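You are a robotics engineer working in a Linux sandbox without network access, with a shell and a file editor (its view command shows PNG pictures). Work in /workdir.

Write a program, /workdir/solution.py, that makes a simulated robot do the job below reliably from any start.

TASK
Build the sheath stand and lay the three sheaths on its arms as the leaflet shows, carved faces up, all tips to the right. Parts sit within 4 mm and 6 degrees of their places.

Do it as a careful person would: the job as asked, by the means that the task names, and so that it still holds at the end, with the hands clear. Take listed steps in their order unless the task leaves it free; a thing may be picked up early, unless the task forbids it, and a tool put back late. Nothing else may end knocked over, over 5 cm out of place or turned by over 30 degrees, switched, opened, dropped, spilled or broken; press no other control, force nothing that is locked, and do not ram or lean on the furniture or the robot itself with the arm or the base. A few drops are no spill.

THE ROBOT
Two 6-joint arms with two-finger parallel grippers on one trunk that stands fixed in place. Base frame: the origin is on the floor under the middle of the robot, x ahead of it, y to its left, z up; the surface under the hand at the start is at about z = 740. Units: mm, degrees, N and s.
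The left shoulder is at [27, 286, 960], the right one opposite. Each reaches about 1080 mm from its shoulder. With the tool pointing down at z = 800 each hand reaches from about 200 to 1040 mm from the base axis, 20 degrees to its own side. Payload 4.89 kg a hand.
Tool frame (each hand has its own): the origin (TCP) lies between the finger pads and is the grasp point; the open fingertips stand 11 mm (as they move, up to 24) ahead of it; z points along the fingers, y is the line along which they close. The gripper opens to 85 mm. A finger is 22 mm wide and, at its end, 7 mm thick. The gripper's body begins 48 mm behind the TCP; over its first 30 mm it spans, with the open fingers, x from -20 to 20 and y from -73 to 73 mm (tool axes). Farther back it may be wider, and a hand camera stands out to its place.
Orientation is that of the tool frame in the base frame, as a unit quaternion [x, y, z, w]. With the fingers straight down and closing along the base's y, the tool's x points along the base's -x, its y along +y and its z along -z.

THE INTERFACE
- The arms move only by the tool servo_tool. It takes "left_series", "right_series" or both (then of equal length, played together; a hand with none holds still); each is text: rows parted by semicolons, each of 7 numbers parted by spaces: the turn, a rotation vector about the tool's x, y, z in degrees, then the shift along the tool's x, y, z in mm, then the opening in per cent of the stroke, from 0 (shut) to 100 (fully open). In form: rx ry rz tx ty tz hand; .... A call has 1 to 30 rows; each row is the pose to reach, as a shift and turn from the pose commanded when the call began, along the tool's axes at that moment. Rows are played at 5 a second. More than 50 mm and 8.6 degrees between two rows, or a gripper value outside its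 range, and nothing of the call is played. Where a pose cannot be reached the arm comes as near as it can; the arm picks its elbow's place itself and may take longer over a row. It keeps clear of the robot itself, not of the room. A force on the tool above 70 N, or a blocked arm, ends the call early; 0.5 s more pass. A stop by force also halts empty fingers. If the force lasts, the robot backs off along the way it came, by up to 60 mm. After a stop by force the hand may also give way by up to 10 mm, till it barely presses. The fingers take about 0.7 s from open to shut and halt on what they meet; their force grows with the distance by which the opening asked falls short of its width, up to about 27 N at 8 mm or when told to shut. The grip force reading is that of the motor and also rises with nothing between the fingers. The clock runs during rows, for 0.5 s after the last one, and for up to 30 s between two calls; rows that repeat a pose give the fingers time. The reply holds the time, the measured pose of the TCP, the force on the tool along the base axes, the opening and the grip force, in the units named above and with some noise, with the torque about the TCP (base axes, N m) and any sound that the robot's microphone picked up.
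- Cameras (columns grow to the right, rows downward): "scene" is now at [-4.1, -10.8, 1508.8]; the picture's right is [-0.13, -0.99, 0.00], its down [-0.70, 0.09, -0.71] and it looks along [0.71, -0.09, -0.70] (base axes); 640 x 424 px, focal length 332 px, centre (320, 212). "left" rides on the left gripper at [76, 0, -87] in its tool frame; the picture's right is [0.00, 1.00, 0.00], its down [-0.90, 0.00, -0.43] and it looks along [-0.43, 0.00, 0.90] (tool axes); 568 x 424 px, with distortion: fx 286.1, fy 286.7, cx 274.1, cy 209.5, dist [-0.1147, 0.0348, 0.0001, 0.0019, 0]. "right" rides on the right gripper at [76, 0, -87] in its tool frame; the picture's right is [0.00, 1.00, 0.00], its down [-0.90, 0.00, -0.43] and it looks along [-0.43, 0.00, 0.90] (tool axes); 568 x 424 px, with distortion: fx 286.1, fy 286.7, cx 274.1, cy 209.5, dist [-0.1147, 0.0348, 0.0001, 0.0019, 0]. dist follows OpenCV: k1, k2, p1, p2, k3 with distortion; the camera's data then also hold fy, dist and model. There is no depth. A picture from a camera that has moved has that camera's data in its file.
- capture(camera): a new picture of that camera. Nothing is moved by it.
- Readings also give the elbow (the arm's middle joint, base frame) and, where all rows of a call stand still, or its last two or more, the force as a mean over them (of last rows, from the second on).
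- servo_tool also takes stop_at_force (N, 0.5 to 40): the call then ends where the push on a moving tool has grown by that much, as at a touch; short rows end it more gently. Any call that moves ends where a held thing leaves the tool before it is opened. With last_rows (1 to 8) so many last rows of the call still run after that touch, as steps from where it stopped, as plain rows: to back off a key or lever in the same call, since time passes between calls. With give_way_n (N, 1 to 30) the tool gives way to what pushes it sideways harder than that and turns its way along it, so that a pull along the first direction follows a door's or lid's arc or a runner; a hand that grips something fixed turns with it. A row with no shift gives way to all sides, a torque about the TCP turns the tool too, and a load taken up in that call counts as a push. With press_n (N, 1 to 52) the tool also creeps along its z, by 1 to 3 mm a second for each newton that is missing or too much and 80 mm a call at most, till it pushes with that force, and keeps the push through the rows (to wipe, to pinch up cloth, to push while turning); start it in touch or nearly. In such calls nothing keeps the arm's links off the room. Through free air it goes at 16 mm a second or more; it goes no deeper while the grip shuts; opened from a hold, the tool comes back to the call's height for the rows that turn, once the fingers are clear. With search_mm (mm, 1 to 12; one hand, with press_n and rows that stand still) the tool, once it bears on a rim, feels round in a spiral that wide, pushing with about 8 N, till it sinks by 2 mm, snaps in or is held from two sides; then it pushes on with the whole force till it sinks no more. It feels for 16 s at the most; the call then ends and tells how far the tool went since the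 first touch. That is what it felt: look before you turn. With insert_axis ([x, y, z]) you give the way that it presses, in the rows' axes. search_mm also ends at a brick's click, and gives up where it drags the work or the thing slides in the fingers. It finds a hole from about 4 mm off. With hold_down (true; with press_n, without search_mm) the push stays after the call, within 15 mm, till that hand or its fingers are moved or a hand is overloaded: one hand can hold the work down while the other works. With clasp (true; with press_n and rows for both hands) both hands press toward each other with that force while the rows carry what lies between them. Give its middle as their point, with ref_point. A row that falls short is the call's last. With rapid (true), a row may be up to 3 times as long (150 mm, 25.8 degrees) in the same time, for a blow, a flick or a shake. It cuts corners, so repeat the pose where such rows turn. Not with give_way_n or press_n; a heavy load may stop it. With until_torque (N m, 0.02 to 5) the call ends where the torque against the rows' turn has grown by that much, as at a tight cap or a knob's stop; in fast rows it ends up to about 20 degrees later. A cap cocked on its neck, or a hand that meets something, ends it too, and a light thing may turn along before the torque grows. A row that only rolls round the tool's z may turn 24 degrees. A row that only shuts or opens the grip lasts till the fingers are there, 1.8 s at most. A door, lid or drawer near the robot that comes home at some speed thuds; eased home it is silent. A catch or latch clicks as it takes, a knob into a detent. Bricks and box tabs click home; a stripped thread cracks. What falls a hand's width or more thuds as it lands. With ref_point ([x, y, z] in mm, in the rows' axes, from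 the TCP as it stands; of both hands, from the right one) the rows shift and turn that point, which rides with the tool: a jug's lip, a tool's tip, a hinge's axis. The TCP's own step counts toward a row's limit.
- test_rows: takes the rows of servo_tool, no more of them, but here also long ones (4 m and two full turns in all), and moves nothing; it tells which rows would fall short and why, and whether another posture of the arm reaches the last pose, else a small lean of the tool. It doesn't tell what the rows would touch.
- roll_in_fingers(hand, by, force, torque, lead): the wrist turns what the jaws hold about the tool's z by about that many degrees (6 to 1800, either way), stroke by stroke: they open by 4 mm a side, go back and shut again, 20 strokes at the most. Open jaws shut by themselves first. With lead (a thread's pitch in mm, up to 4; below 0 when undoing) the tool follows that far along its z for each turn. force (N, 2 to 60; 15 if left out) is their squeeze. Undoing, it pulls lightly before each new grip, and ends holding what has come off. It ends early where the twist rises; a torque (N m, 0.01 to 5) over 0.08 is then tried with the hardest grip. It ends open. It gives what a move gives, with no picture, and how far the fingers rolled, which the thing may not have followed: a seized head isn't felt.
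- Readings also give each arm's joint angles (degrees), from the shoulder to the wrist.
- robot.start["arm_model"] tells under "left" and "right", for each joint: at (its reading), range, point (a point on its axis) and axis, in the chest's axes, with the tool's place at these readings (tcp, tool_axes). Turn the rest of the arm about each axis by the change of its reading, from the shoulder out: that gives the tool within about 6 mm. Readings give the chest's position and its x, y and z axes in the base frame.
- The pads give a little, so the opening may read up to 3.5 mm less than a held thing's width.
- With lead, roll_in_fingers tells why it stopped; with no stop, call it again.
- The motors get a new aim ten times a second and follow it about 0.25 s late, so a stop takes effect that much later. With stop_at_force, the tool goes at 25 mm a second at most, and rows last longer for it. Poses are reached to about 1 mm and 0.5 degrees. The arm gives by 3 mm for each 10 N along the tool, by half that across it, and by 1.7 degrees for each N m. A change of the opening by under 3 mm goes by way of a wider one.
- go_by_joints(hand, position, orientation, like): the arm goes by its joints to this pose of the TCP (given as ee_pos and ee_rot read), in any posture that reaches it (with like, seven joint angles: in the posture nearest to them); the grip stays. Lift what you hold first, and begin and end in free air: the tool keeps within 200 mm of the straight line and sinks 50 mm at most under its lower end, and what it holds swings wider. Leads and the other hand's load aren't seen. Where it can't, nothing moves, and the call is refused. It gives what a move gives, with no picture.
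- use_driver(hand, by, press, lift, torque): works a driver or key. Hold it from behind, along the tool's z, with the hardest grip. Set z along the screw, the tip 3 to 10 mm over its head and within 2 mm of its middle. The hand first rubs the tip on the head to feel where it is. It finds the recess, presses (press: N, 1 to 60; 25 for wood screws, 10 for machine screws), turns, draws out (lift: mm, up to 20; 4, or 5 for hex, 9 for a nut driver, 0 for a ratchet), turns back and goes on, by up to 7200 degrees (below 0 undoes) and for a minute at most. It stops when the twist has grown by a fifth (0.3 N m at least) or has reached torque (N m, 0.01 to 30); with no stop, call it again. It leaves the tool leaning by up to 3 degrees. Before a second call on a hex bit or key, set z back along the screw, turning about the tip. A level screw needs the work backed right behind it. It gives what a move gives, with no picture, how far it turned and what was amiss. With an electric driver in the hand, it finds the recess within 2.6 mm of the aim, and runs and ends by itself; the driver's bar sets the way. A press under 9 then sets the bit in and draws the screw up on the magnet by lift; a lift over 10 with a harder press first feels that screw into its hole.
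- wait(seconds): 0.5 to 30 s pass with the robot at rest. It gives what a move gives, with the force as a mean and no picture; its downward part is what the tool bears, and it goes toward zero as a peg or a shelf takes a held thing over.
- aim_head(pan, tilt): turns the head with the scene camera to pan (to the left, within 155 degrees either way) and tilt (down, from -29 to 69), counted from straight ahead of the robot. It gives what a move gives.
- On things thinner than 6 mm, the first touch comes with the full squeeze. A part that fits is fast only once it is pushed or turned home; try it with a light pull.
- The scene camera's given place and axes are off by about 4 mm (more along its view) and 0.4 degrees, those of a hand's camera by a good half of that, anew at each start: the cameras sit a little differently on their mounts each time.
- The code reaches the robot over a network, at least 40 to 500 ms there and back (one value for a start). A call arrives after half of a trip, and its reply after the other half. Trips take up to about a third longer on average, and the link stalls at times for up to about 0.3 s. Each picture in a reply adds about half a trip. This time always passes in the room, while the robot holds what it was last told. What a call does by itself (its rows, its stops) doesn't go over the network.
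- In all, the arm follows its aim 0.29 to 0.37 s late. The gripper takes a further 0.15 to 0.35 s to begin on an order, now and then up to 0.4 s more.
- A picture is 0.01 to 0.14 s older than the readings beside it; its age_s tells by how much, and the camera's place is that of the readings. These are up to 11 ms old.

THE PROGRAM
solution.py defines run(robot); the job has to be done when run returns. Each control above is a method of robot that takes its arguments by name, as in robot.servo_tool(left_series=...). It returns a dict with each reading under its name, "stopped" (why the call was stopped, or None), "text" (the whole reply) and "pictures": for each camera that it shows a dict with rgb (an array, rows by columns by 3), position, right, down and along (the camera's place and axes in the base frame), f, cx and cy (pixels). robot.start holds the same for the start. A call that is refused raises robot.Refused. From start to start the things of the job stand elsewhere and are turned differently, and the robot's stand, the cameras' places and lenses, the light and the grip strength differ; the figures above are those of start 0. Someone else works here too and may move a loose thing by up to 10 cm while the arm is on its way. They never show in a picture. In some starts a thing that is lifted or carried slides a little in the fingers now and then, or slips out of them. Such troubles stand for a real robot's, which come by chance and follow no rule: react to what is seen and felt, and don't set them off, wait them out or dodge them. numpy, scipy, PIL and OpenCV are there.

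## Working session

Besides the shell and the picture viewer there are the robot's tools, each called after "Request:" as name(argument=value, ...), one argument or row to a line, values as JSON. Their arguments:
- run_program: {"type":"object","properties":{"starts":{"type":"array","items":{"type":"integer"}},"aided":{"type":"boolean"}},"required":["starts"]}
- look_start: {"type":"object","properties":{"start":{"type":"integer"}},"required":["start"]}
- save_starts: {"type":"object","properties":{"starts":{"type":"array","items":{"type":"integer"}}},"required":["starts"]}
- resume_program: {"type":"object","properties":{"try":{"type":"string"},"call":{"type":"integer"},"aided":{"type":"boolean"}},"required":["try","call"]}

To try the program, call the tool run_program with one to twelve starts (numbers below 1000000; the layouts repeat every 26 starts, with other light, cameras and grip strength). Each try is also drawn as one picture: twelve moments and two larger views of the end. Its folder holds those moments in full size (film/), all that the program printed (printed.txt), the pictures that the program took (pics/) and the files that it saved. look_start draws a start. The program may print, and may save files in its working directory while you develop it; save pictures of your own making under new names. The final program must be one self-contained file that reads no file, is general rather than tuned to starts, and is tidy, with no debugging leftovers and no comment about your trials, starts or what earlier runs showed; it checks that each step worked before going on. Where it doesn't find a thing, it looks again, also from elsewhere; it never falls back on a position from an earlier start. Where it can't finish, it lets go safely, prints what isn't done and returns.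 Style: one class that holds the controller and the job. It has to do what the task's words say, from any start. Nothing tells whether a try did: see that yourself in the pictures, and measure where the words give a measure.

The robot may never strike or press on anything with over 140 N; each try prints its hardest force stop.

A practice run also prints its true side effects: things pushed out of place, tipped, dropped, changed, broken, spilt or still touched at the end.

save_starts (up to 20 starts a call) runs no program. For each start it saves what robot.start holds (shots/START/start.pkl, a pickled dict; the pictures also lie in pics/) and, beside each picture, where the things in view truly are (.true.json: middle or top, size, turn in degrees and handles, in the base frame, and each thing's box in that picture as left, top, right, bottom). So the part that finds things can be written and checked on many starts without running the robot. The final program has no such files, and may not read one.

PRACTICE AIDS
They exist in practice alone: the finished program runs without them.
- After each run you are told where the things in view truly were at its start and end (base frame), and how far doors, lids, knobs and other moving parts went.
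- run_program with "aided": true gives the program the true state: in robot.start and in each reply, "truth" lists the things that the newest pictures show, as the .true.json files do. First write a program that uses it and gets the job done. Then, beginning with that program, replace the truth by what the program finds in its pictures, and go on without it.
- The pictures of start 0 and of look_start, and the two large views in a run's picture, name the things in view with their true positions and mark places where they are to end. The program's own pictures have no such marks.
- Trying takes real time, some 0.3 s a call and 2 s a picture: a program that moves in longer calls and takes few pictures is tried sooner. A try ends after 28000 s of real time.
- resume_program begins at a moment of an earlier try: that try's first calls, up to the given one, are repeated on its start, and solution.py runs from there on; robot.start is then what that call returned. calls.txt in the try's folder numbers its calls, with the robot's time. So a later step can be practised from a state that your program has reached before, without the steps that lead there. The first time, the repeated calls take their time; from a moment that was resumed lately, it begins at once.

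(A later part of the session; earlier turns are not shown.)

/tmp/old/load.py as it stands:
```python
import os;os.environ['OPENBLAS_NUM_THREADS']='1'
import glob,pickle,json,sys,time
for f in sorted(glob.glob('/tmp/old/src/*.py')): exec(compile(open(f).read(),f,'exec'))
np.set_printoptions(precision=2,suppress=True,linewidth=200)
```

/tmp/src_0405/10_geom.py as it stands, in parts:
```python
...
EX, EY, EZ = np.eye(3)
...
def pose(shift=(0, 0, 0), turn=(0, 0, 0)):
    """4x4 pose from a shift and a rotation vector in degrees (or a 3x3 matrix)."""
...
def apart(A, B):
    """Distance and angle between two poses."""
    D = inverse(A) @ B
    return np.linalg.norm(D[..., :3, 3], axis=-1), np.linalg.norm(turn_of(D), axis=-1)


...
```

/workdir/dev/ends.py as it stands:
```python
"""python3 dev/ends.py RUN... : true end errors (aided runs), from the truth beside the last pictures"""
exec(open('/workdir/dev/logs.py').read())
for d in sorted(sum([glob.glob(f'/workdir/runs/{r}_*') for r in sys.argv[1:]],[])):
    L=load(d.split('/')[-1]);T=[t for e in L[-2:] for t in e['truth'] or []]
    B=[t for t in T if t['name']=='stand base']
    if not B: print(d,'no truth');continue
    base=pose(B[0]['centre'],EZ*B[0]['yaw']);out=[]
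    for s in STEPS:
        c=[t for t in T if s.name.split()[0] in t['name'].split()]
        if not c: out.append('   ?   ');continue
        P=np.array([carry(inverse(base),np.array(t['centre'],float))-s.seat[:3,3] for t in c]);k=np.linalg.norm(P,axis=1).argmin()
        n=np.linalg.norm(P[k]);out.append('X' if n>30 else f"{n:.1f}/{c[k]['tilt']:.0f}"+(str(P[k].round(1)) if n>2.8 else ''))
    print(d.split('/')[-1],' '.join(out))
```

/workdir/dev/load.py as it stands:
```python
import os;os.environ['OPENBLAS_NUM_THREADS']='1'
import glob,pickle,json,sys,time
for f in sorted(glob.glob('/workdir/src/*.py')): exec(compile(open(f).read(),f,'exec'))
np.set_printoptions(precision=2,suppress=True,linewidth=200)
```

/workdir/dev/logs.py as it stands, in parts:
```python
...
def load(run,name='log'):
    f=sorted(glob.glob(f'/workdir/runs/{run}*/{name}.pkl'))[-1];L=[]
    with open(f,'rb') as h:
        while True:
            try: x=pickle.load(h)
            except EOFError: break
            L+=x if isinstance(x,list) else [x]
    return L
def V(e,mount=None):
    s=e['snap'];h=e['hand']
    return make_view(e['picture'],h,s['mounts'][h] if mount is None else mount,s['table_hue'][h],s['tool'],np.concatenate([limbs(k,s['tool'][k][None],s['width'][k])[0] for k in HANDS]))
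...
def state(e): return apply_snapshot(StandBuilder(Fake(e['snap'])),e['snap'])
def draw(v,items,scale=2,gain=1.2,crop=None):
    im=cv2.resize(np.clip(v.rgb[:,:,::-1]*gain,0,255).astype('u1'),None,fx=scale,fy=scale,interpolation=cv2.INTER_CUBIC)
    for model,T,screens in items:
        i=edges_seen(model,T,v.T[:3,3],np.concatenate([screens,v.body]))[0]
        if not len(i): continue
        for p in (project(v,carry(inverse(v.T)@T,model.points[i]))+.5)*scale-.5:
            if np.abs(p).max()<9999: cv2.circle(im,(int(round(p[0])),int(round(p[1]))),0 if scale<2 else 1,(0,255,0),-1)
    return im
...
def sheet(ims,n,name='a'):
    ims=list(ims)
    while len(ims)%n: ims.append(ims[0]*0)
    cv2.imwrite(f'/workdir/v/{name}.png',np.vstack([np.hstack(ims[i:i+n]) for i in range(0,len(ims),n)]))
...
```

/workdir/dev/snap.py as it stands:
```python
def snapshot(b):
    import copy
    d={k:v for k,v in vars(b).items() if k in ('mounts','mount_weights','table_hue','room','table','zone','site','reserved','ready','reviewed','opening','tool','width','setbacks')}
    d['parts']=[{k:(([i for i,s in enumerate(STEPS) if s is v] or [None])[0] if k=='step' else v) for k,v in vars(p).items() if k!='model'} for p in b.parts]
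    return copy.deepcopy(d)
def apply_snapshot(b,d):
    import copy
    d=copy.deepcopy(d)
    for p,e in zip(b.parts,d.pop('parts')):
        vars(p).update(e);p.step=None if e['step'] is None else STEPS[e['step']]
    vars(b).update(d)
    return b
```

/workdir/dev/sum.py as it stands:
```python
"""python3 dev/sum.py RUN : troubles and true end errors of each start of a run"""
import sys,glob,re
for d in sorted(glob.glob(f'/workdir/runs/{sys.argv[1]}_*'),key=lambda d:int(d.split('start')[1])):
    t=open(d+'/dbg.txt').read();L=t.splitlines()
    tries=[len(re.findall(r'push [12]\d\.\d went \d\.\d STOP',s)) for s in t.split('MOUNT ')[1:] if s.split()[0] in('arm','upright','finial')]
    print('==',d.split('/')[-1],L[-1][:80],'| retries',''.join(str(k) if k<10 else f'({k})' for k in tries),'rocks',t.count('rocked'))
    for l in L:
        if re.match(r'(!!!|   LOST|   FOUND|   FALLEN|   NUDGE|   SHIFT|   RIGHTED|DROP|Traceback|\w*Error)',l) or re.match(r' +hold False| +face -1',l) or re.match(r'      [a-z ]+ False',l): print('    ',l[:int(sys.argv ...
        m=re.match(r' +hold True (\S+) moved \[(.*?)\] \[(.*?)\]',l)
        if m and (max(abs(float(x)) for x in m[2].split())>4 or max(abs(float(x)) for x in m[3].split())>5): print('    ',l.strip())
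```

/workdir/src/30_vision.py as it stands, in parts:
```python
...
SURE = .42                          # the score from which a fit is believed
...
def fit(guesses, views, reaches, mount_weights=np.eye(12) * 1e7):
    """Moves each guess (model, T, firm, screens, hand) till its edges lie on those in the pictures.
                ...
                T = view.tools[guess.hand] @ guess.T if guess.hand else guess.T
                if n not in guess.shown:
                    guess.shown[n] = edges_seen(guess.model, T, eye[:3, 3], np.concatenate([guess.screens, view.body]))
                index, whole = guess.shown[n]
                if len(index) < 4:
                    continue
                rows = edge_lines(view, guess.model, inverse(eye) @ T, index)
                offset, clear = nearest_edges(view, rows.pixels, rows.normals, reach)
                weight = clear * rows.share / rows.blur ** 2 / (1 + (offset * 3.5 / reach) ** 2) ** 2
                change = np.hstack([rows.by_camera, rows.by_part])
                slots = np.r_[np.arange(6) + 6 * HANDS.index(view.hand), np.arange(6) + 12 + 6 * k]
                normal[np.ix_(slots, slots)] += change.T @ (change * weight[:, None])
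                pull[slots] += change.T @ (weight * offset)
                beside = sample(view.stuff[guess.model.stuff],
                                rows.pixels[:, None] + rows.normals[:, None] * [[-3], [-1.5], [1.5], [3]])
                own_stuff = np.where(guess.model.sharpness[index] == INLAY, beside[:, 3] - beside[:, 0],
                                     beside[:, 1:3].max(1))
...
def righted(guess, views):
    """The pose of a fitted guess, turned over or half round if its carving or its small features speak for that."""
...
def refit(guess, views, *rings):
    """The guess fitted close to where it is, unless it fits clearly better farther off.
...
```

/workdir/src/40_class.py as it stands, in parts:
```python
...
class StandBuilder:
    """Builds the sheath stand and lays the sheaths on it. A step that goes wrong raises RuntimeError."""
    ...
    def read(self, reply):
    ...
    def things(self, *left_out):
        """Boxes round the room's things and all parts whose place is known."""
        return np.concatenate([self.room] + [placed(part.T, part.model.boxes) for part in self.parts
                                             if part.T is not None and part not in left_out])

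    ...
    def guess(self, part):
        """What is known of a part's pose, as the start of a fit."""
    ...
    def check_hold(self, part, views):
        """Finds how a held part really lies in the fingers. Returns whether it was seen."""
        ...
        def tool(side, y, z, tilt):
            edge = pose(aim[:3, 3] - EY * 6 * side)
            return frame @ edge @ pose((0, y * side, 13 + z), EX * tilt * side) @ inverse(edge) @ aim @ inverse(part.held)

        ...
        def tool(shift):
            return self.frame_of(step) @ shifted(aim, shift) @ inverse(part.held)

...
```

```bash
cd /workdir && export OPENBLAS_NUM_THREADS=1 && python3 dev/ends.py 025; python3 dev/sum.py 025 230 2>&1 | head -90
```

```text
025_start152 0.0/0 1.0/0 0.3/0 2.1/2 1.6/2 2.1/2 1.6/2 2.1/2 1.6/2 1.0/0 0.3/0 1.3/2 1.3/2 1.6/2
025_start153 0.5/0 0.9/0 1.5/0 1.8/2 2.5/2 1.8/2 2.1/2 1.8/2 2.1/2 0.5/0 0.8/0 1.1/2 1.5/2 1.1/2
025_start154 0.4/0 0.1/0 0.9/0 2.1/2 2.1/2 2.1/2 2.1/2 1.6/2 1.9/2 0.6/0 0.6/0 1.2/2 1.1/2 1.1/2
025_start155 0.0/0 0.0/0 0.3/0 1.6/2 2.3/2 1.9/2 2.1/2 1.6/2 1.9/2 0.3/0 0.3/0 1.3/2 1.3/2 1.3/2
025_start156 0.6/0 0.6/0 0.4/0 2.0/2 1.8/2 1.7/2 1.8/2 1.6/2 1.8/2 0.8/0 1.0/0 1.4/2 1.7/2 1.4/2
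025_start157 0.2/0 0.3/0 1.1/0 1.7/2 2.4/2 1.7/2 2.4/2 2.1/2 2.4/2 0.7/0 0.6/0 1.0/2 2.2/2 1.3/2
025_start158 0.6/0 0.4/0 1.2/0 2.1/2 1.8/2 2.1/2 1.8/2 2.1/2 1.8/2 1.2/0 0.4/0 2.2/2 1.4/2 1.8/2
025_start159 0.5/0 0.8/0 1.6/0 1.8/2 2.2/2 1.6/2 2.2/2 2.0/2 2.1/2 0.8/0 0.8/0 0.9/2 0.9/2 1.5/2
025_start160 0.9/0 0.9/0 0.4/0 1.7/2 1.9/2 1.8/2 1.7/2 1.8/2 2.0/2 0.5/0 0.8/0 1.4/2 1.4/2 1.0/2
025_start164 0.0/0 1.0/0 0.3/0 1.6/2 2.1/2 2.1/2 2.3/2 1.6/2 2.1/2 0.3/0 0.3/0 1.3/2 0.8/2 0.8/2
025_start165 0.0/0 0.0/0 0.9/0 2.3/2 2.1/2 2.3/2 2.1/2 2.1/2 1.6/2 1.4/0 1.0/0 2.4/2 1.6/2 0.8/2
025_start166 0.6/0 0.6/0 0.4/0 2.3/2 1.7/2 2.3/2 1.6/2 2.3/2 1.6/2 0.5/0 1.4/0 1.0/2 1.4/2 1.4/2
== 025_start152 END [1343s c475 v141 cpu497] [] | retries 0010000007 rocks 1
        LOST base [69s c19 v9 cpu99] 0.05/0.7 0.79/1.0 0.74/1.0 0.79/1.0 0.78/1.0 0.70/0.6
     !!! [69s c19 v9 cpu100] the base is not where it was ['advance', 'prepare_site', 'slide_base', 'slide_base', 'take'] 0.05/0.7 0.79/1.0 0.74/1.0 0.79/1.0 0.78/1.0 0.70/0.6
        FOUND [100s c31 v13 cpu108] (array([870.23, -66.06, 753.99]), array([-0.,  0.,  1.])) 0.27/0.9 0.27/0.9 0.31/0.9 0.26/0.8 0.26/0.9 0.26/0.9
     hold True 0.49 moved [ 1.79  1.05 -2.25] [-3.89  6.74 -0.  ]
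     hold True 0.50 moved [-5.19 -2.99  2.86] [ 4.   -6.93  0.  ]
     hold True 0.54 moved [ 4.13  2.42 -1.2 ] [  8.03 -13.91  -0.  ]
== 025_start153 END [867s c384 v125 cpu328] [] | retries 0002000000 rocks 1
     hold True 0.47 moved [ 0.    3.06 -7.07] [-8.08 -0.   -0.  ]
     hold True 0.66 moved [ 0.17  0.28 -0.5 ] [-6.91  3.99  0.  ]
== 025_start154 END [1154s c494 v136 cpu488] [] | retries 0020020000 rocks 6
          face -1.0
     hold True 0.53 moved [22.57  0.18  1.46] [ 0.02 -5.04 -0.02]
     hold True 0.43 moved [-23.21  -0.09  -0.2 ] [-0.04  6.94 -0.02]
     hold True 0.46 moved [-0.1  -0.02  0.32] [-0.01  7.26  0.06]
     hold True 0.36 moved [-0.38 -0.   -0.42] [ 0.01 -6.42  0.03]
     hold True 0.45 moved [ 0.82 -0.01  1.91] [-0.02  6.75 -0.06]
== 025_start155 END [987s c470 v131 cpu303] [] | retries 1101002300 rocks 1
== 025_start156 END [1081s c479 v137 cpu402] [] | retries 00011001000 rocks 1
        LOST finial [635s c305 v88 cpu226] 0.85/0.7 0.73/0.6 0.68/1.0 0.69/0.4
     !!! [635s c305 v88 cpu226] the finial slipped out of the fingers ['advance', 'mount', 'mount', 'fetch', 'pick', 'lift', 'follow', 'servo'] 0.85/0.7 0.73/0.6 0.68/1.0 0.69/0.4
        FALLEN lump 145 [811.3   58.76 756.24] [(np.float64(0.59), array([812.57,  58.23, 754.43]), array([ 0.01, -0.02,  1.  ]))]
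        FALLEN lump 23 [ 817.73 -114.41  765.78] [(np.float64(0.15), array([ 810.55, -115.24,  766.51]), array([ 0.81, -0.12,  0.58]))]
        FOUND [662s c319 v92 cpu278] (array([812.38,  58.1 , 754.5 ]), array([-0., -0.,  1.])) 0.21/0.4 0.15/0.3 0.19/0.3 0.24/0.4 0.12/0.3 0.11/0.4
== 025_start157 END [1112s c475 v137 cpu476] [] | retries 0000000000000 rocks 1
     hold True 0.49 moved [ 8.19  0.   -6.18] [-0.04  7.45  0.  ]
        LOST arm [614s c269 v78 cpu250] 0.74/0.5 0.75/1.0
     !!! [614s c269 v78 cpu250] the arm slipped out of the fingers ['advance', 'mount', 'mount', 'bring', 'travel', 'follow', 'servo'] 0.74/0.5 0.75/1.0
        FOUND [638s c282 v82 cpu257] (array([799.49,  15.52, 751.49]), array([-0., -0.,  1.])) 0.78/1.0
     !!! [797s c335 v99 cpu398] the finial had to be laid down for another grip ['advance', 'mount', 'mount'] 0.81/0.4 0.72/1.0 0.66/0.3 0.68/0.7 0.63/0.5
== 025_start158 END [1069s c440 v128 cpu472] [] | retries 00001100000 rocks 1
        LOST finial [618s c282 v85 cpu233] 0.73/1.0
     !!! [618s c282 v85 cpu233] the finial slipped out of the fingers ['advance', 'mount', 'mount', 'bring', 'travel', 'follow', 'servo'] 0.73/1.0
        FALLEN lump 173 [863.91 205.41 755.51] [(np.float64(0.72), array([868.47, 204.32, 753.93]), array([-0.02,  0.01,  1.  ]))]
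        FALLEN lump 77 [820.08 -13.2  761.7 ] [(np.float64(0.24), array([806.39, -11.55, 773.94]), array([ 0.82, -0.3 , -0.49]))]
        FOUND [636s c294 v89 cpu290] (array([868.14, 204.32, 754.5 ]), array([ 0., -0.,  1.])) 0.17/0.9 0.18/0.9 0.16/1.0 0.17/1.0 0.14/1.0 0.16/1.0
== 025_start159 END [978s c422 v126 cpu362] [] | retries 0000002000 rocks 1
== 025_start160 END [996s c460 v141 cpu334] [] | retries 0000010000 rocks 1
           arm False [-4.92  0.01 -3.76] [-0.33 -0.45  5.67]
     hold True 0.69 moved [ 0.37  6.4  -0.06] [ 0.02 -0.21  3.43]
== 025_start164 END [959s c440 v130 cpu319] [] | retries 0120100000 rocks 2
     hold True 0.79 moved [-0.09 -0.07  0.79] [0.05 5.06 0.16]
== 025_start165 END [1037s c427 v130 cpu348] [] | retries 0000000000 rocks 1
          face -1.0
     hold True 0.51 moved [-0.1   1.9  -5.63] [ 3.76 -0.01 -0.06]
== 025_start166 END [1036s c452 v137 cpu356] [] | retries 0001020050 rocks 0
     hold True 0.57 moved [ 0.1  -5.93 -5.55] [-1.65  0.02  0.11]
     hold True 0.50 moved [ -0.06   5.64 -21.53] [-6.68 -0.    0.03]
     hold True 0.59 moved [-0.65 -1.23  0.47] [-6.99  4.02 -0.  ]
```

```bash
cd /workdir && for s in 154 165; do echo == $s; grep -n -B4 -A4 'face -1' runs/025_start$s/dbg.txt | cut -c1-200; done; echo; sed -n '/MOUNT rail/,/MOUNT arm/p' runs/025_start154/dbg.txt | cut -c1-170 | head -70
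```

```text
== 154
1-     face 1.0
2:     face -1.0
3-     face 1.0
4-     face 1.0
5-survey [24s c16 v8 cpu91] missing [] mounts [ 1.5   0.41 -1.66 -0.26  0.08 -0.16] [-0.64  1.36 -1.84  0.01  0.    0.03] leaflet [1100.69  144.58  875.88]
6-MOUNT upright [-75.  28. 107.] [24s c16 v8 cpu95]
== 165
1:     face -1.0
2-     face 1.0
3-survey [26s c16 v8 cpu88] missing [] mounts [ 1.2   1.52  3.1  -0.07 -0.08  0.04] [ 2.13  1.1  -3.73  0.07 -0.05 -0.04] leaflet [1136.73    2.4   875.88]
4-SET DOWN arm [26s c16 v8 cpu93]
5-  close left arm [59s c18 v9 cpu96] grip [ 0.    0.   14.55] [ 0. -0. -1.] [-1.  0.  0.] 0.85/0.7 0.77/1.0 0.78/1.0 0.77/0.5 0.83/1.0 0.88/0.7

MOUNT rail [  0.   42.1 195.7] [176s c69 v27 cpu127]
  close left rail [184s c71 v28 cpu130] grip [-8.81  0.   15.25] [ 0.5   0.   -0.87] [0. 1. 0.] 0.86/1.0
        truth-mine [-0.14 -1.22 -0.  ] tilt 0
     width 11.9 want 12 F [-0.4, 0.5, 1.2]
     hold True 0.80 moved [ 0.92  0.03 -0.04] [ 0.04 -0.21 -0.17]
   align [208s c79 v30 cpu136] 0.80/0.9 0.80/0.9 0.75/0.5 part [-0.29 -1.34 37.9 ] [ 0.13 -0.05 -0.29]
        truth-mine [0.37 0.3  0.35] tilt 0
     push 30.2 went 9.3 STOP F [0.1, 0.8, 0.2]
     push 29.4 went 8.5 STOP F [0.5, -0.7, 1.0]
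     hold True 0.53 moved [22.57  0.18  1.46] [ 0.02 -5.04 -0.02]
   align [223s c90 v32 cpu173] 0.57/0.8 0.80/0.8 0.79/0.5 part [22.41  1.08 30.97] [ 0.05 -4.4   0.14]
        truth-mine [-3.04 23.46 -1.7 ] tilt 4
     push 29.5 went 7.5 STOP F [0.9, -0.3, 0.9]
     push 30.6 went 8.8 STOP F [0.4, -0.3, 0.2]
     hold True 0.43 moved [-23.21  -0.09  -0.2 ] [-0.04  6.94 -0.02]
   align [264s c98 v34 cpu211] 0.48/0.8 0.83/0.9 0.74/0.4 part [-22.56  -0.69  29.28] [-0.28  6.44  0.11]
        truth-mine [0.35 0.02 2.04] tilt 5
     push 29.6 went 12.3 STOP F [0.3, -0.3, -0.6]
     push 5.5 went 2.4 STOP F [-0.7, 0.8, -0.8]
     rocked [-0.77  0.53  7.75] None
     push 8.6 went 3.4 STOP F [0.5, 0.0, 0.0]
     push 29.5 went 11.6 STOP F [-0.3, 0.7, 0.2]
     hold True 0.46 moved [-0.1  -0.02  0.32] [-0.01  7.26  0.06]
   align [318s c113 v36 cpu250] 0.49/0.8 0.84/0.9 0.70/0.4 part [-0.46 -1.18 30.21] [-0.08  6.84  0.47]
        truth-mine [0.47 0.22 2.  ] tilt 5
     push 29.8 went 18.5 STOP F [-0.1, -0.5, 0.8]
     push 5.5 went 5.8  F [-0.2, 1.4, -0.4]
     rocked [-0.7   1.71 10.79] STOP
     push 11.4 went 0.2 STOP F [0.7, 0.0, 0.9]
     push 30.3 went 12.4 STOP F [-0.3, -0.6, 1.1]
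     hold True 0.36 moved [-0.38 -0.   -0.42] [ 0.01 -6.42  0.03]
   align [377s c132 v38 cpu285] 0.44/0.8 0.80/0.8 0.76/0.5 part [-1.08 -0.93 29.99] [ 0.11 -5.78  0.12]
        truth-mine [0.1  0.59 2.27] tilt 4
     push 29.2 went 17.9 STOP F [-1.4, -0.3, 1.7]
     push 5.5 went 4.5  F [0.2, 0.3, -0.2]
     rocked [-0.56  1.07 10.78] STOP
     push 11.5 went 1.1 STOP F [0.5, -0.3, 1.6]
     push 30.3 went 19.1 STOP F [0.7, -1.6, 1.1]
     push 5.5 went 5.1  F [-0.7, -0.4, -0.3]
     rocked [-0.31  1.61 11.43] STOP
     push 12.3 went 0.1 STOP F [0.1, 0.2, 0.3]
     hold True 0.79 moved [-0.13 -0.01  2.35] [ 0.03  0.23 -0.11]
   align [442s c153 v40 cpu287] 0.79/0.9 0.83/0.9 0.77/0.4 part [-0.36  1.85 31.33] [-5.83 -0.03 -0.52]
        truth-mine [ 0.2   0.93 -0.05] tilt 6
     push 29.4 went 22.0 STOP F [0.4, 0.7, 1.5]
     push 29.5 went 10.8 STOP F [0.6, 0.0, 0.6]
     hold True 0.45 moved [ 0.82 -0.01  1.91] [-0.02  6.75 -0.06]
   align [457s c161 v42 cpu320] 0.49/0.8 0.83/0.9 0.69/0.4 part [ 2.18 -0.05 31.82] [-0.18  6.17  0.12]
        truth-mine [-0.21  0.42 -1.54] tilt 5
     push 29.8 went 14.7 STOP F [0.1, -0.2, 0.7]
     push 5.5 went 3.0 STOP F [0.7, -0.5, -0.2]
     rocked [-0.72 -0.18  8.5 ] None
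     push 9.6 went 0.2 STOP F [0.4, -0.7, 1.9]
     push 30.8 went 16.2 STOP F [0.4, -1.0, 2.7]
     push 5.5 went 3.3 STOP F [0.0, -0.8, 0.0]
     rocked [-0.38 -0.51  6.68] None
     push 7.4 went 5.9  F [-0.1, -0.8, 1.9]
     hold True 0.77 moved [-0.38  0.   -0.97] [0.04 0.11 0.01]
   align [520s c181 v44 cpu322] 0.79/0.5 0.79/0.8 0.71/0.4 part [-0.18  0.35 -0.31] [ 0.31 -0.02  0.01]
        truth-mine [-0.07  0.86  0.54] tilt 0
   inspect [525s c185 v46 cpu323] 0.79/1.0
      rail True [-0.23  0.16 -0.33 -0.23  0.2  -0.29] [ 0.69 -0.03 -0.01]
        truth-mine [-0.17  1.02  0.59] tilt 0 true off seat [-0.84  0.32  0.3 ] dyaw 1.0
MOUNT arm [-75.  -21.3  65.6] [525s c185 v46 cpu323]
```

View /workdir/runs/025_start152/film.png

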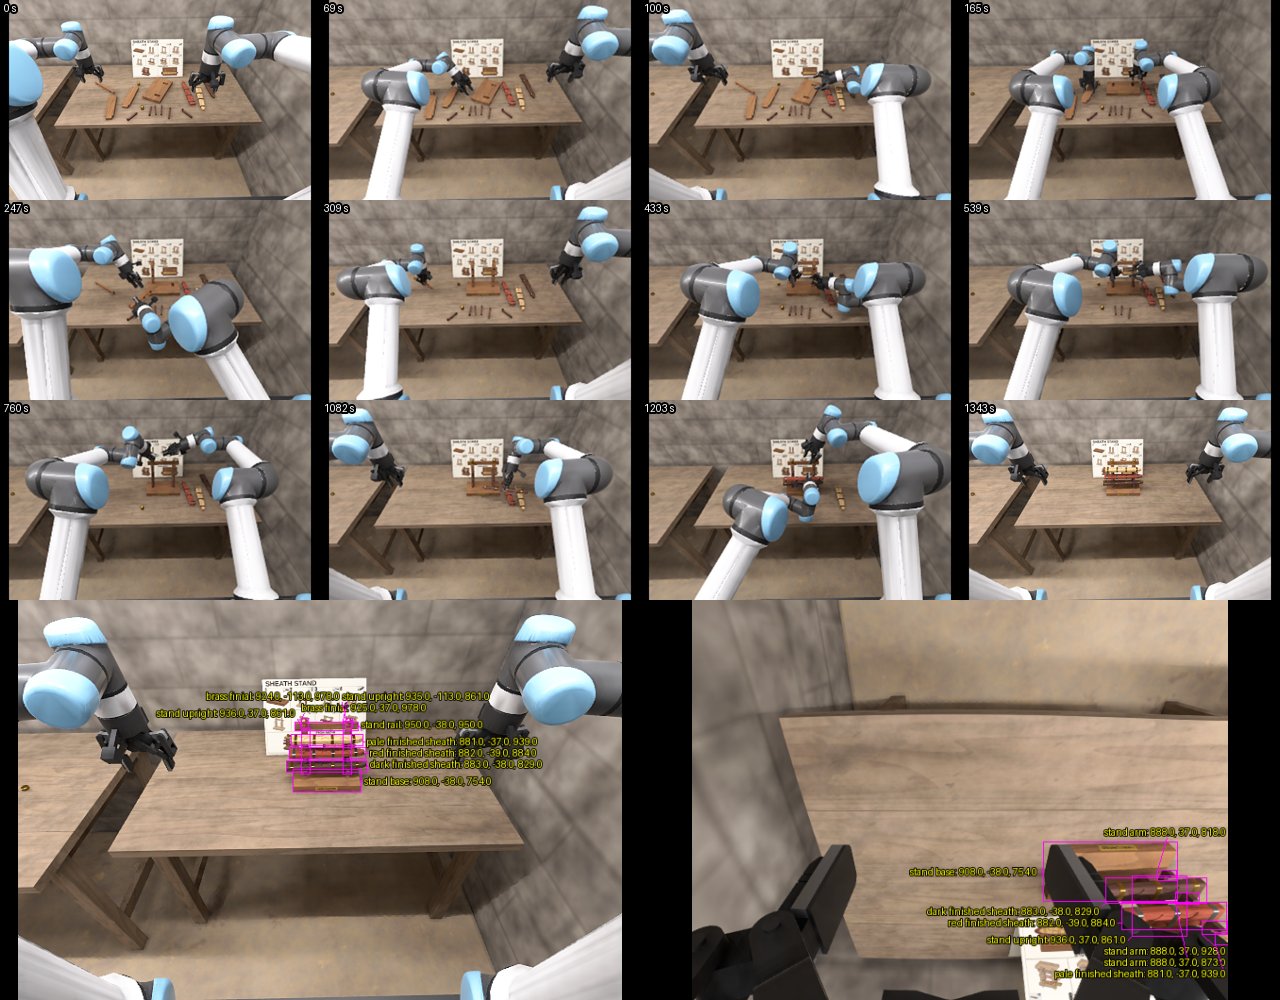

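```bash
cd /workdir && export OPENBLAS_NUM_THREADS=1 && cat > dev/t.py <<'EOF'
exec(open('/workdir/dev/logs.py').read())
L=load('025_start154')
ims=[]
for k in (30,31,32,33,34,35):
    b=state(L[k]);v=V(L[k]);nb=state(L[k+2-(k%2)])
    p=[p for p in b.parts if p.hand][0];q=nb.parts[p.number]
    p.T=b.tool[p.hand]@q.held
    ims.append(draw(v,[(p.model,p.T,b.things(p))],scale=1.4))
sheet(ims,2)
EOF
python3 dev/t.py
```

```text
(no output)
```

View /workdir/v/a.png

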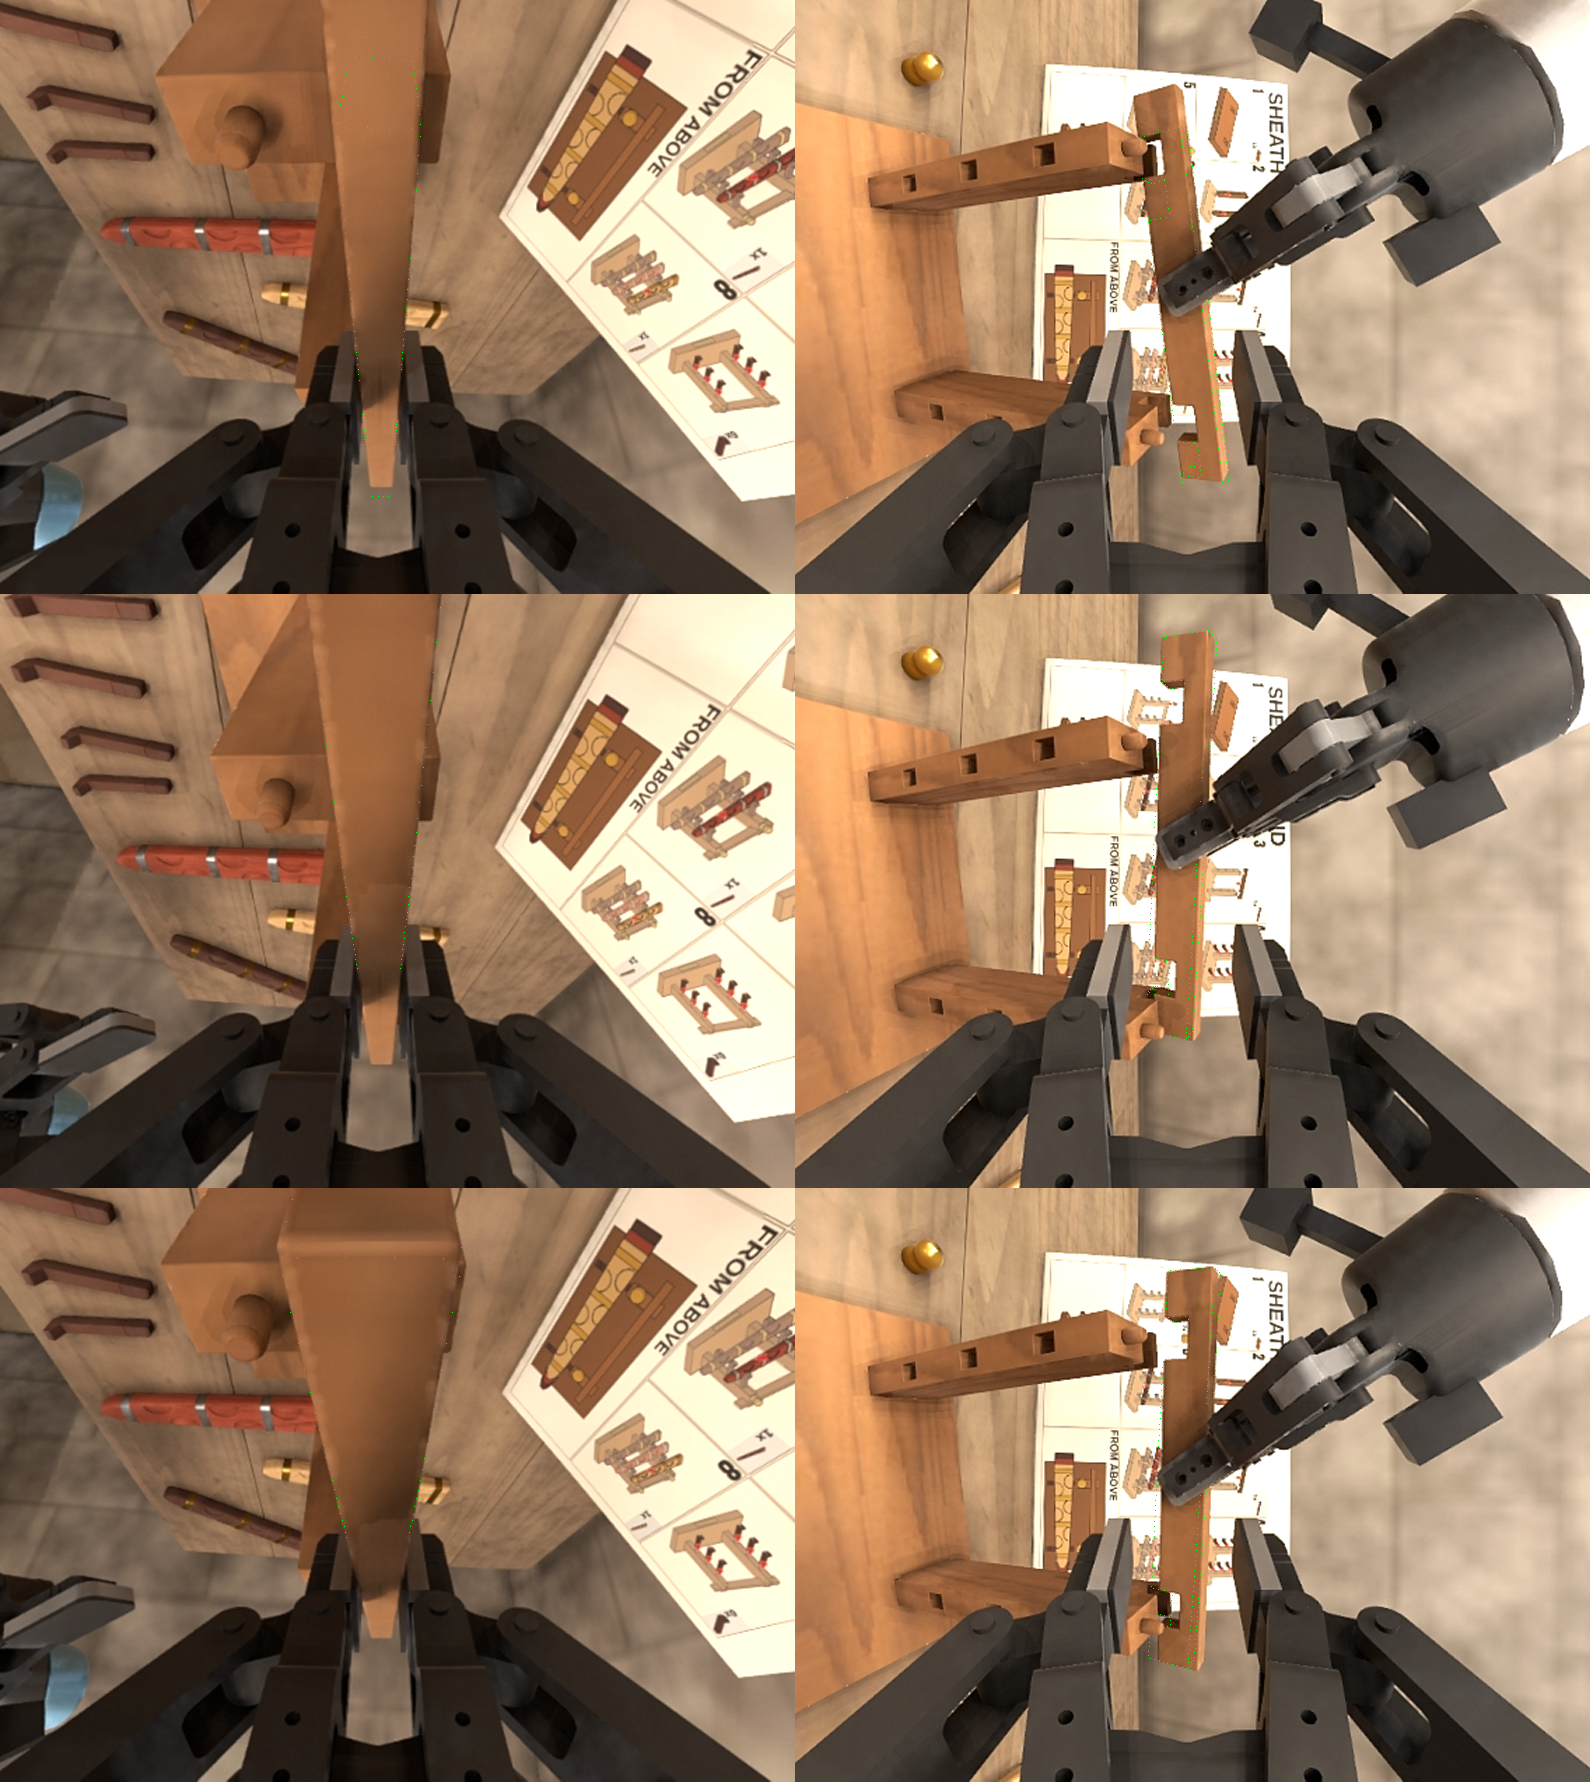

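```bash
cd /workdir && export OPENBLAS_NUM_THREADS=1 && cat > dev/holds.py <<'EOF'
"""python3 dev/holds.py collect RUN... | python3 dev/holds.py PART N [patch.py] : benchmark of check_hold on hard logged cases"""
exec(open('/workdir/dev/logs.py').read())
if sys.argv[1]=='collect':
    out=[]
    for d in sorted(sum([glob.glob(f'/workdir/runs/{r}_*') for r in sys.argv[2:]],[])):
        name=d.split('/')[-1];L=load(name)
        for k in range(len(L)-2):
            a,c=L[k],L[k+1]
            if (a['hand'],c['hand'])==('left','right') and c['call']==a['call']+1:
                b=state(a);P=[p for p in b.parts if p.hand]
                if not P: continue
                p=P[0];g=b.guess(p);vs=[V(a),V(c)];fit([g],vs,(3,3,2,2))
                if g.score<.58: out.append((name,k,a,c));print(name,k,p.name,round(g.score,2),flush=True)
    pickle.dump(out,open(f'/tmp/holds_{sys.argv[2]}.pkl','wb'))
else:
    for f in sys.argv[3:]: exec(open(f).read())
    C=sum([pickle.load(open(f,'rb')) for f in sorted(glob.glob('/tmp/holds_*.pkl'))],[])
    for name,k,a,c in C[int(sys.argv[1])::int(sys.argv[2])]:
        b=state(a);p=[p for p in b.parts if p.hand][0];vs=[V(a),V(c)];h=p.held;t=time.process_time()
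        b.check_hold(p,vs);t=time.process_time()-t;g=b.guess(p);fit([g],vs,(2,))
        T=[t for e in (a,c) for t in e['truth'] or [] if p.name.split()[0] in t['name'].split()]
        e=min([np.linalg.norm(t['centre']-p.T[:3,3]) for t in T] or [np.nan])
        print(name,k,p.name.split()[0],f'{g.score:.2f} err {e:.1f} moved {apart(h,p.held)[0]:.1f} {apart(h,p.held)[1]:.1f} {t:.0f}s',flush=True)
EOF
(timeout 570 python3 dev/holds.py collect 024 > v/o1.txt 2>&1 & timeout 570 python3 dev/holds.py collect 025 > v/o2.txt 2>&1; wait); cat v/o1.txt v/o2.txt | awk '{print $3}' | sort | uniq -c; ls -la /tmp/holds_*
```

```text
     31 arm
     19 dark
     96 finial
     24 pale
     14 rail
      8 red
     18 upright
-rw-r--r-- 1 agent agent 148615923 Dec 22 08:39 /tmp/holds_024.pkl
-rw-r--r-- 1 agent agent 160378677 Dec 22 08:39 /tmp/holds_025.pkl
```

```bash
cd /workdir && export OPENBLAS_NUM_THREADS=1 && python3 - <<'EOF'
exec(open('/workdir/dev/logs.py').read())
n=0
for f in sorted(glob.glob('/tmp/holds_*.pkl')):
    C=pickle.load(open(f,'rb'));out=[]
    for c in C:
        p=[p for p in state(c[2]).parts if p.hand][0];n+=p.name=='finial'
        if p.name!='finial' or n%4==0: out.append(c)
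    pickle.dump(out,open(f,'wb'));print(len(out))
EOF
(timeout 575 python3 dev/holds.py 0 2 > v/h0a.txt 2>&1 & timeout 575 python3 dev/holds.py 1 2 > v/h0b.txt 2>&1; wait); cat v/h0a.txt v/h0b.txt | sort > v/h0.txt; wc -l v/h0.txt; awk '$4<0.56' v/h0.txt
```

```text
68
70
138 v/h0.txt
024_start130 110 finial 0.51 err 0.7 moved 0.6 0.2 2s
024_start131 104 finial 0.49 err 3.2 moved 1.1 0.0 2s
024_start131 115 dark 0.21 err 3.0 moved 0.0 0.0 32s
024_start131 117 dark 0.34 err 1.6 moved 1.8 1.5 35s
024_start131 126 red 0.54 err 0.3 moved 0.1 0.0 2s
024_start132 78 finial 0.53 err 0.5 moved 1.6 0.0 1s
024_start133 120 pale 0.44 err 1.1 moved 0.2 0.1 33s
024_start133 87 finial 0.46 err 0.4 moved 0.8 0.1 19s
024_start135 116 pale 0.50 err 0.8 moved 0.5 0.2 3s
024_start135 40 arm 0.55 err 0.4 moved 0.5 0.7 2s
024_start135 42 arm 0.47 err 0.6 moved 0.2 0.1 26s
024_start136 93 finial 0.54 err 0.9 moved 0.9 0.0 2s
024_start137 121 pale 0.54 err 0.5 moved 0.4 0.2 2s
024_start137 31 rail 0.21 err 2.2 moved 0.0 0.0 32s
024_start137 33 rail 0.45 err 1.7 moved 3.3 2.6 29s
024_start137 86 finial 0.44 err 0.9 moved 0.7 0.1 17s
024_start138 109 dark 0.55 err 0.9 moved 9.3 180.0 3s
024_start138 96 finial 0.51 err 1.1 moved 0.4 0.3 2s
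024_start139 121 pale 0.52 err 0.6 moved 0.4 0.3 3s
024_start139 33 upright 0.51 err 0.7 moved 0.1 0.3 4s
024_start139 35 upright 0.52 err 0.6 moved 0.4 0.1 3s
024_start139 68 arm 0.51 err 0.7 moved 1.1 0.6 2s
024_start140 105 finial 0.50 err 0.3 moved 0.4 0.3 1s
024_start140 133 red 0.55 err 1.0 moved 1.0 0.2 2s
024_start140 143 pale 0.54 err 0.4 moved 0.6 0.3 3s
024_start146 111 dark 0.45 err 2.5 moved 9.3 5.7 37s
024_start146 129 pale 0.44 err 0.4 moved 0.2 0.1 28s
024_start146 39 upright 0.53 err 0.5 moved 0.2 0.2 2s
024_start146 74 arm 0.46 err 0.6 moved 0.4 0.1 29s
024_start146 97 finial 0.55 err 1.5 moved 0.4 0.1 1s
024_start151 103 dark 0.50 err 0.2 moved 0.3 0.1 3s
024_start151 121 pale 0.55 err 0.3 moved 0.5 0.1 3s
024_start151 61 arm 0.50 err 0.8 moved 0.7 0.3 2s
024_start151 96 finial 0.55 err 0.9 moved 0.6 0.2 2s
025_start152 100 finial 0.47 err 6.0 moved 0.4 0.1 19s
025_start152 108 finial 0.54 err 0.7 moved 4.9 16.1 16s
025_start152 131 pale 0.50 err 0.5 moved 0.2 0.3 2s
025_start152 92 finial 0.50 err 5.4 moved 6.6 8.0 2s
025_start153 115 pale 0.55 err 1.1 moved 1.7 0.1 2s
025_start153 42 arm 0.52 err 0.7 moved 0.8 0.2 2s
025_start154 126 pale 0.49 err 0.3 moved 0.2 0.2 3s
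025_start154 30 rail 0.55 err 23.9 moved 22.6 5.0 32s
025_start154 32 rail 0.43 err 1.9 moved 23.2 6.9 29s
025_start154 34 rail 0.47 err 2.4 moved 0.3 7.3 29s
025_start154 36 rail 0.37 err 3.0 moved 0.6 6.4 27s
025_start154 40 rail 0.46 err 1.7 moved 2.1 6.7 29s
025_start154 47 arm 0.55 err 0.2 moved 0.2 0.2 2s
025_start155 91 finial 0.49 err 0.5 moved 0.4 0.3 2s
025_start156 127 pale 0.54 err 0.5 moved 0.3 0.1 3s
025_start156 129 pale 0.54 err 0.7 moved 0.1 0.5 3s
025_start156 95 finial 0.54 err 0.6 moved 0.4 0.2 2s
025_start157 127 pale 0.55 err 0.9 moved 0.3 0.1 3s
025_start157 14 upright 0.48 err 2.9 moved 10.3 7.5 3s
025_start157 25 upright 0.39 err 0.8 moved 3.1 0.4 32s
025_start157 92 finial 0.51 err 0.7 moved 0.5 0.2 2s
025_start158 102 dark 0.47 err 1.6 moved 2.7 2.7 36s
025_start158 109 red 0.53 err 1.1 moved 1.8 0.1 3s
025_start158 118 pale 0.48 err 0.8 moved 0.4 0.1 31s
025_start158 20 upright 0.55 err 0.9 moved 1.2 0.1 4s
025_start158 50 arm 0.54 err 1.0 moved 0.5 0.2 2s
025_start158 59 arm 0.54 err 0.5 moved 0.3 0.1 2s
025_start159 116 pale 0.48 err 0.4 moved 0.4 0.2 3s
025_start159 20 upright 0.51 err 1.5 moved 1.2 0.1 4s
025_start159 41 arm 0.55 err 0.9 moved 1.4 0.1 2s
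025_start159 43 arm 0.52 err 1.9 moved 1.4 1.9 1s
025_start159 82 finial 0.46 err 0.5 moved 0.5 0.1 17s
025_start160 113 dark 0.55 err 0.7 moved 0.5 0.2 3s
025_start160 77 arm 0.50 err 0.9 moved 1.2 0.3 2s
025_start164 102 dark 0.53 err 0.7 moved 0.4 0.1 3s
025_start164 88 finial 0.54 err 0.5 moved 0.4 0.2 2s
025_start165 120 pale 0.52 err 0.9 moved 0.2 0.1 3s
025_start165 88 finial 0.55 err 0.5 moved 1.0 0.1 1s
025_start166 104 finial 0.55 err 0.7 moved 0.4 0.4 2s
025_start166 109 dark 0.55 err 0.5 moved 0.3 0.2 2s
```

```bash
cd /workdir && export OPENBLAS_NUM_THREADS=1 && python3 - <<'EOF'
exec(open('/workdir/dev/logs.py').read())
hard={(l.split()[0],int(l.split()[1])) for l in open('v/h0.txt') if float(l.split()[5])>1.4 or float(l.split()[3])<.45}
for f in sorted(glob.glob('/tmp/holds_*.pkl')):
    C=pickle.load(open(f,'rb'));pickle.dump(C,open(f.replace('holds_','allholds_'),'wb'))
    C=[c for c in C if (c[0],c[1]) in hard];pickle.dump(C,open(f,'wb'));print(len(C))
open('v/h0hard.txt','w').write(''.join(l for l in open('v/h0.txt') if (l.split()[0],int(l.split()[1])) in hard))
EOF
cat > /tmp/pa.py <<'EOF'
_s=open('/workdir/src/30_vision.py').read().replace("(1 + (offset * 3.5 / reach) ** 2) ** 2","(1 + (offset * 3.5 / reach) ** 2) ** (1 if reach > 4 else 2)")
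exec(_s)
EOF
cat > /tmp/pb.py <<'EOF'
def check_hold(self, part, views):
        turn=min(8,np.degrees(6/part.model.half.max()))
        rings = [[pose((6 * x, 0, 6 * z), EY * turn * t) @ part.held for x, z, t in product(steps,steps,turns)]
                 for steps,turns in ((range(-1, 2),range(-2,3)), (range(-3, 4),range(-3,4)))]
        best = refit(self.guess(part), views, *rings)
        if best.score < SURE * .8:
            return False
        part.held = righted(best, views)
        part.T = self.tool[part.hand] @ part.held
        return True
StandBuilder.check_hold=check_hold
EOF
(timeout 575 python3 dev/holds.py 0 1 /tmp/pa.py > v/ha.txt 2>&1 & timeout 575 python3 dev/holds.py 0 1 /tmp/pb.py > v/hb.txt 2>&1; wait); cat > dev/cmp.py <<'EOF'
import sys
D=[{tuple(l.split()[:3]):' '.join(l.split()[3:]).replace('moved','m').replace('err','e') for l in open(f)} for f in sys.argv[1:]]
for k in D[0]: print(' '.join(k)[9:].ljust(16),*[d.get(k,'-').ljust(28) for d in D])
EOF
python3 dev/cmp.py v/h0hard.txt v/ha.txt v/hb.txt
```

```text
20
17
131 104 finial   0.49 e 3.2 m 1.1 0.0 2s      0.49 e 3.2 m 1.1 0.0 2s      0.49 e 3.2 m 1.1 0.0 2s     
131 115 dark     0.21 e 3.0 m 0.0 0.0 32s     0.52 e 1.7 m 4.0 2.6 3s      0.62 e 1.0 m 3.7 3.1 5s     
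131 117 dark     0.34 e 1.6 m 1.8 1.5 35s     0.46 e 2.5 m 4.3 2.5 34s     0.63 e 2.0 m 4.1 3.5 5s     
133 120 pale     0.44 e 1.1 m 0.2 0.1 33s     0.44 e 1.1 m 0.2 0.1 24s     0.44 e 1.1 m 0.2 0.1 36s    
135 98 dark      0.64 e 1.7 m 1.0 0.3 0s      0.64 e 1.8 m 1.1 0.3 0s      0.64 e 1.7 m 1.0 0.3 0s     
137 31 rail      0.21 e 2.2 m 0.0 0.0 32s     0.69 e 0.8 m 1.5 4.1 2s      0.69 e 0.8 m 1.5 4.0 2s     
137 33 rail      0.45 e 1.7 m 3.3 2.6 29s     0.71 e 0.7 m 1.3 4.0 2s      0.71 e 0.7 m 1.3 4.0 3s     
137 86 finial    0.44 e 0.9 m 0.7 0.1 17s     0.44 e 0.9 m 0.7 0.1 12s     0.44 e 0.9 m 0.7 0.1 19s    
138 17 upright   0.67 e 2.1 m 1.8 0.2 0s      0.68 e 2.1 m 1.8 0.2 0s      0.67 e 2.1 m 1.8 0.2 0s     
139 123 pale     0.59 e 1.7 m 1.1 0.5 2s      0.59 e 1.7 m 1.1 0.5 2s      0.59 e 1.7 m 1.1 0.5 4s     
139 31 upright   0.69 e 1.5 m 1.8 0.3 0s      0.69 e 1.6 m 1.9 0.2 0s      0.69 e 1.5 m 1.8 0.3 0s     
140 14 upright   0.64 e 6.7 m 6.9 0.5 3s      0.61 e 3.8 m 3.0 0.6 0s      0.64 e 6.7 m 6.9 0.5 5s     
140 40 rail      0.75 e 3.4 m 3.6 0.2 2s      0.75 e 3.3 m 3.6 0.2 0s      0.75 e 3.4 m 3.6 0.2 4s     
140 46 rail      0.74 e 2.9 m 0.7 2.8 0s      0.74 e 2.9 m 0.7 2.8 0s      0.74 e 2.9 m 0.7 2.8 0s     
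140 48 rail      0.87 e 3.5 m 0.8 5.6 2s      0.87 e 3.5 m 0.8 5.6 2s      0.87 e 3.5 m 0.8 5.6 4s     
140 63 arm       0.64 e 2.0 m 2.0 0.9 0s      0.64 e 2.0 m 1.9 0.9 0s      0.64 e 2.0 m 2.0 0.9 0s     
140 84 arm       0.59 e 2.3 m 1.7 0.4 2s      0.59 e 2.2 m 1.6 0.4 2s      0.59 e 2.3 m 1.7 0.4 4s     
146 111 dark     0.45 e 2.5 m 9.3 5.7 37s     0.48 e 2.0 m 9.2 5.3 3s      0.71 e 0.3 m 9.4 3.9 5s     
146 129 pale     0.44 e 0.4 m 0.2 0.1 28s     0.44 e 0.4 m 0.2 0.1 22s     0.44 e 0.4 m 0.2 0.1 36s    
146 97 finial    0.55 e 1.5 m 0.4 0.1 1s      0.55 e 1.5 m 0.4 0.1 1s      0.55 e 1.5 m 0.4 0.1 3s     
152 100 finial   0.47 e 6.0 m 0.4 0.1 19s     0.47 e 6.0 m 0.4 0.1 15s     0.47 e 6.0 m 0.4 0.1 19s    
152 113 dark     0.63 e 1.6 m 1.4 0.2 0s      0.63 e 1.6 m 1.4 0.2 0s      0.63 e 1.6 m 1.4 0.2 0s     
152 92 finial    0.50 e 5.4 m 6.6 8.0 2s      0.52 e 6.3 m 7.6 23.9 13s    0.50 e 5.4 m 6.6 8.0 3s     
153 19 upright   0.74 e 1.6 m 1.5 0.3 0s      0.74 e 1.6 m 1.6 0.3 0s      0.74 e 1.6 m 1.5 0.3 0s     
154 30 rail      0.55 e 23.9 m 22.6 5.0 32s   0.80 e 0.9 m 0.4 4.7 3s      0.79 e 0.9 m 0.4 4.7 3s     
154 32 rail      0.43 e 1.9 m 23.2 6.9 29s    0.71 e 0.4 m 23.1 5.3 26s    0.53 e 12.6 m 10.7 5.2 3s   
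154 34 rail      0.47 e 2.4 m 0.3 7.3 29s     0.79 e 0.8 m 3.3 5.4 2s      0.81 e 0.7 m 3.2 5.1 3s     
154 36 rail      0.37 e 3.0 m 0.6 6.4 27s     0.52 e 24.1 m 23.5 4.6 21s   0.78 e 0.3 m 2.5 4.5 3s     
154 40 rail      0.46 e 1.7 m 2.1 6.7 29s     0.48 e 1.7 m 2.1 6.3 24s     0.80 e 0.3 m 0.7 5.1 3s     
157 14 upright   0.48 e 2.9 m 10.3 7.5 3s     0.55 e 10.6 m 6.7 4.3 2s     0.78 e 0.6 m 7.9 4.0 3s     
157 25 upright   0.39 e 0.8 m 3.1 0.4 32s     0.74 e 1.1 m 3.3 2.1 0s      0.77 e 1.1 m 3.4 2.2 3s     
158 102 dark     0.47 e 1.6 m 2.7 2.7 36s     0.61 e 0.5 m 3.8 3.3 0s      0.61 e 0.5 m 3.7 3.3 3s     
158 18 upright   0.65 e 1.8 m 1.6 0.1 0s      0.65 e 1.8 m 1.6 0.1 0s      0.65 e 1.8 m 1.6 0.1 0s     
159 20 upright   0.51 e 1.5 m 1.2 0.1 4s      0.51 e 1.5 m 1.2 0.1 2s      0.51 e 1.5 m 1.2 0.1 4s     
159 36 arm       0.61 e 1.5 m 0.4 2.1 1s      0.63 e 1.2 m 0.2 1.7 1s      0.61 e 1.5 m 0.4 2.1 3s     
159 43 arm       0.52 e 1.9 m 1.4 1.9 1s      0.52 e 1.7 m 1.2 2.1 1s      0.52 e 1.9 m 1.4 1.9 3s     
160 122 red      0.56 e 1.7 m 2.7 1.0 3s      0.70 e 0.7 m 3.7 1.2 0s      0.63 e 1.1 m 3.1 2.0 4s     
```

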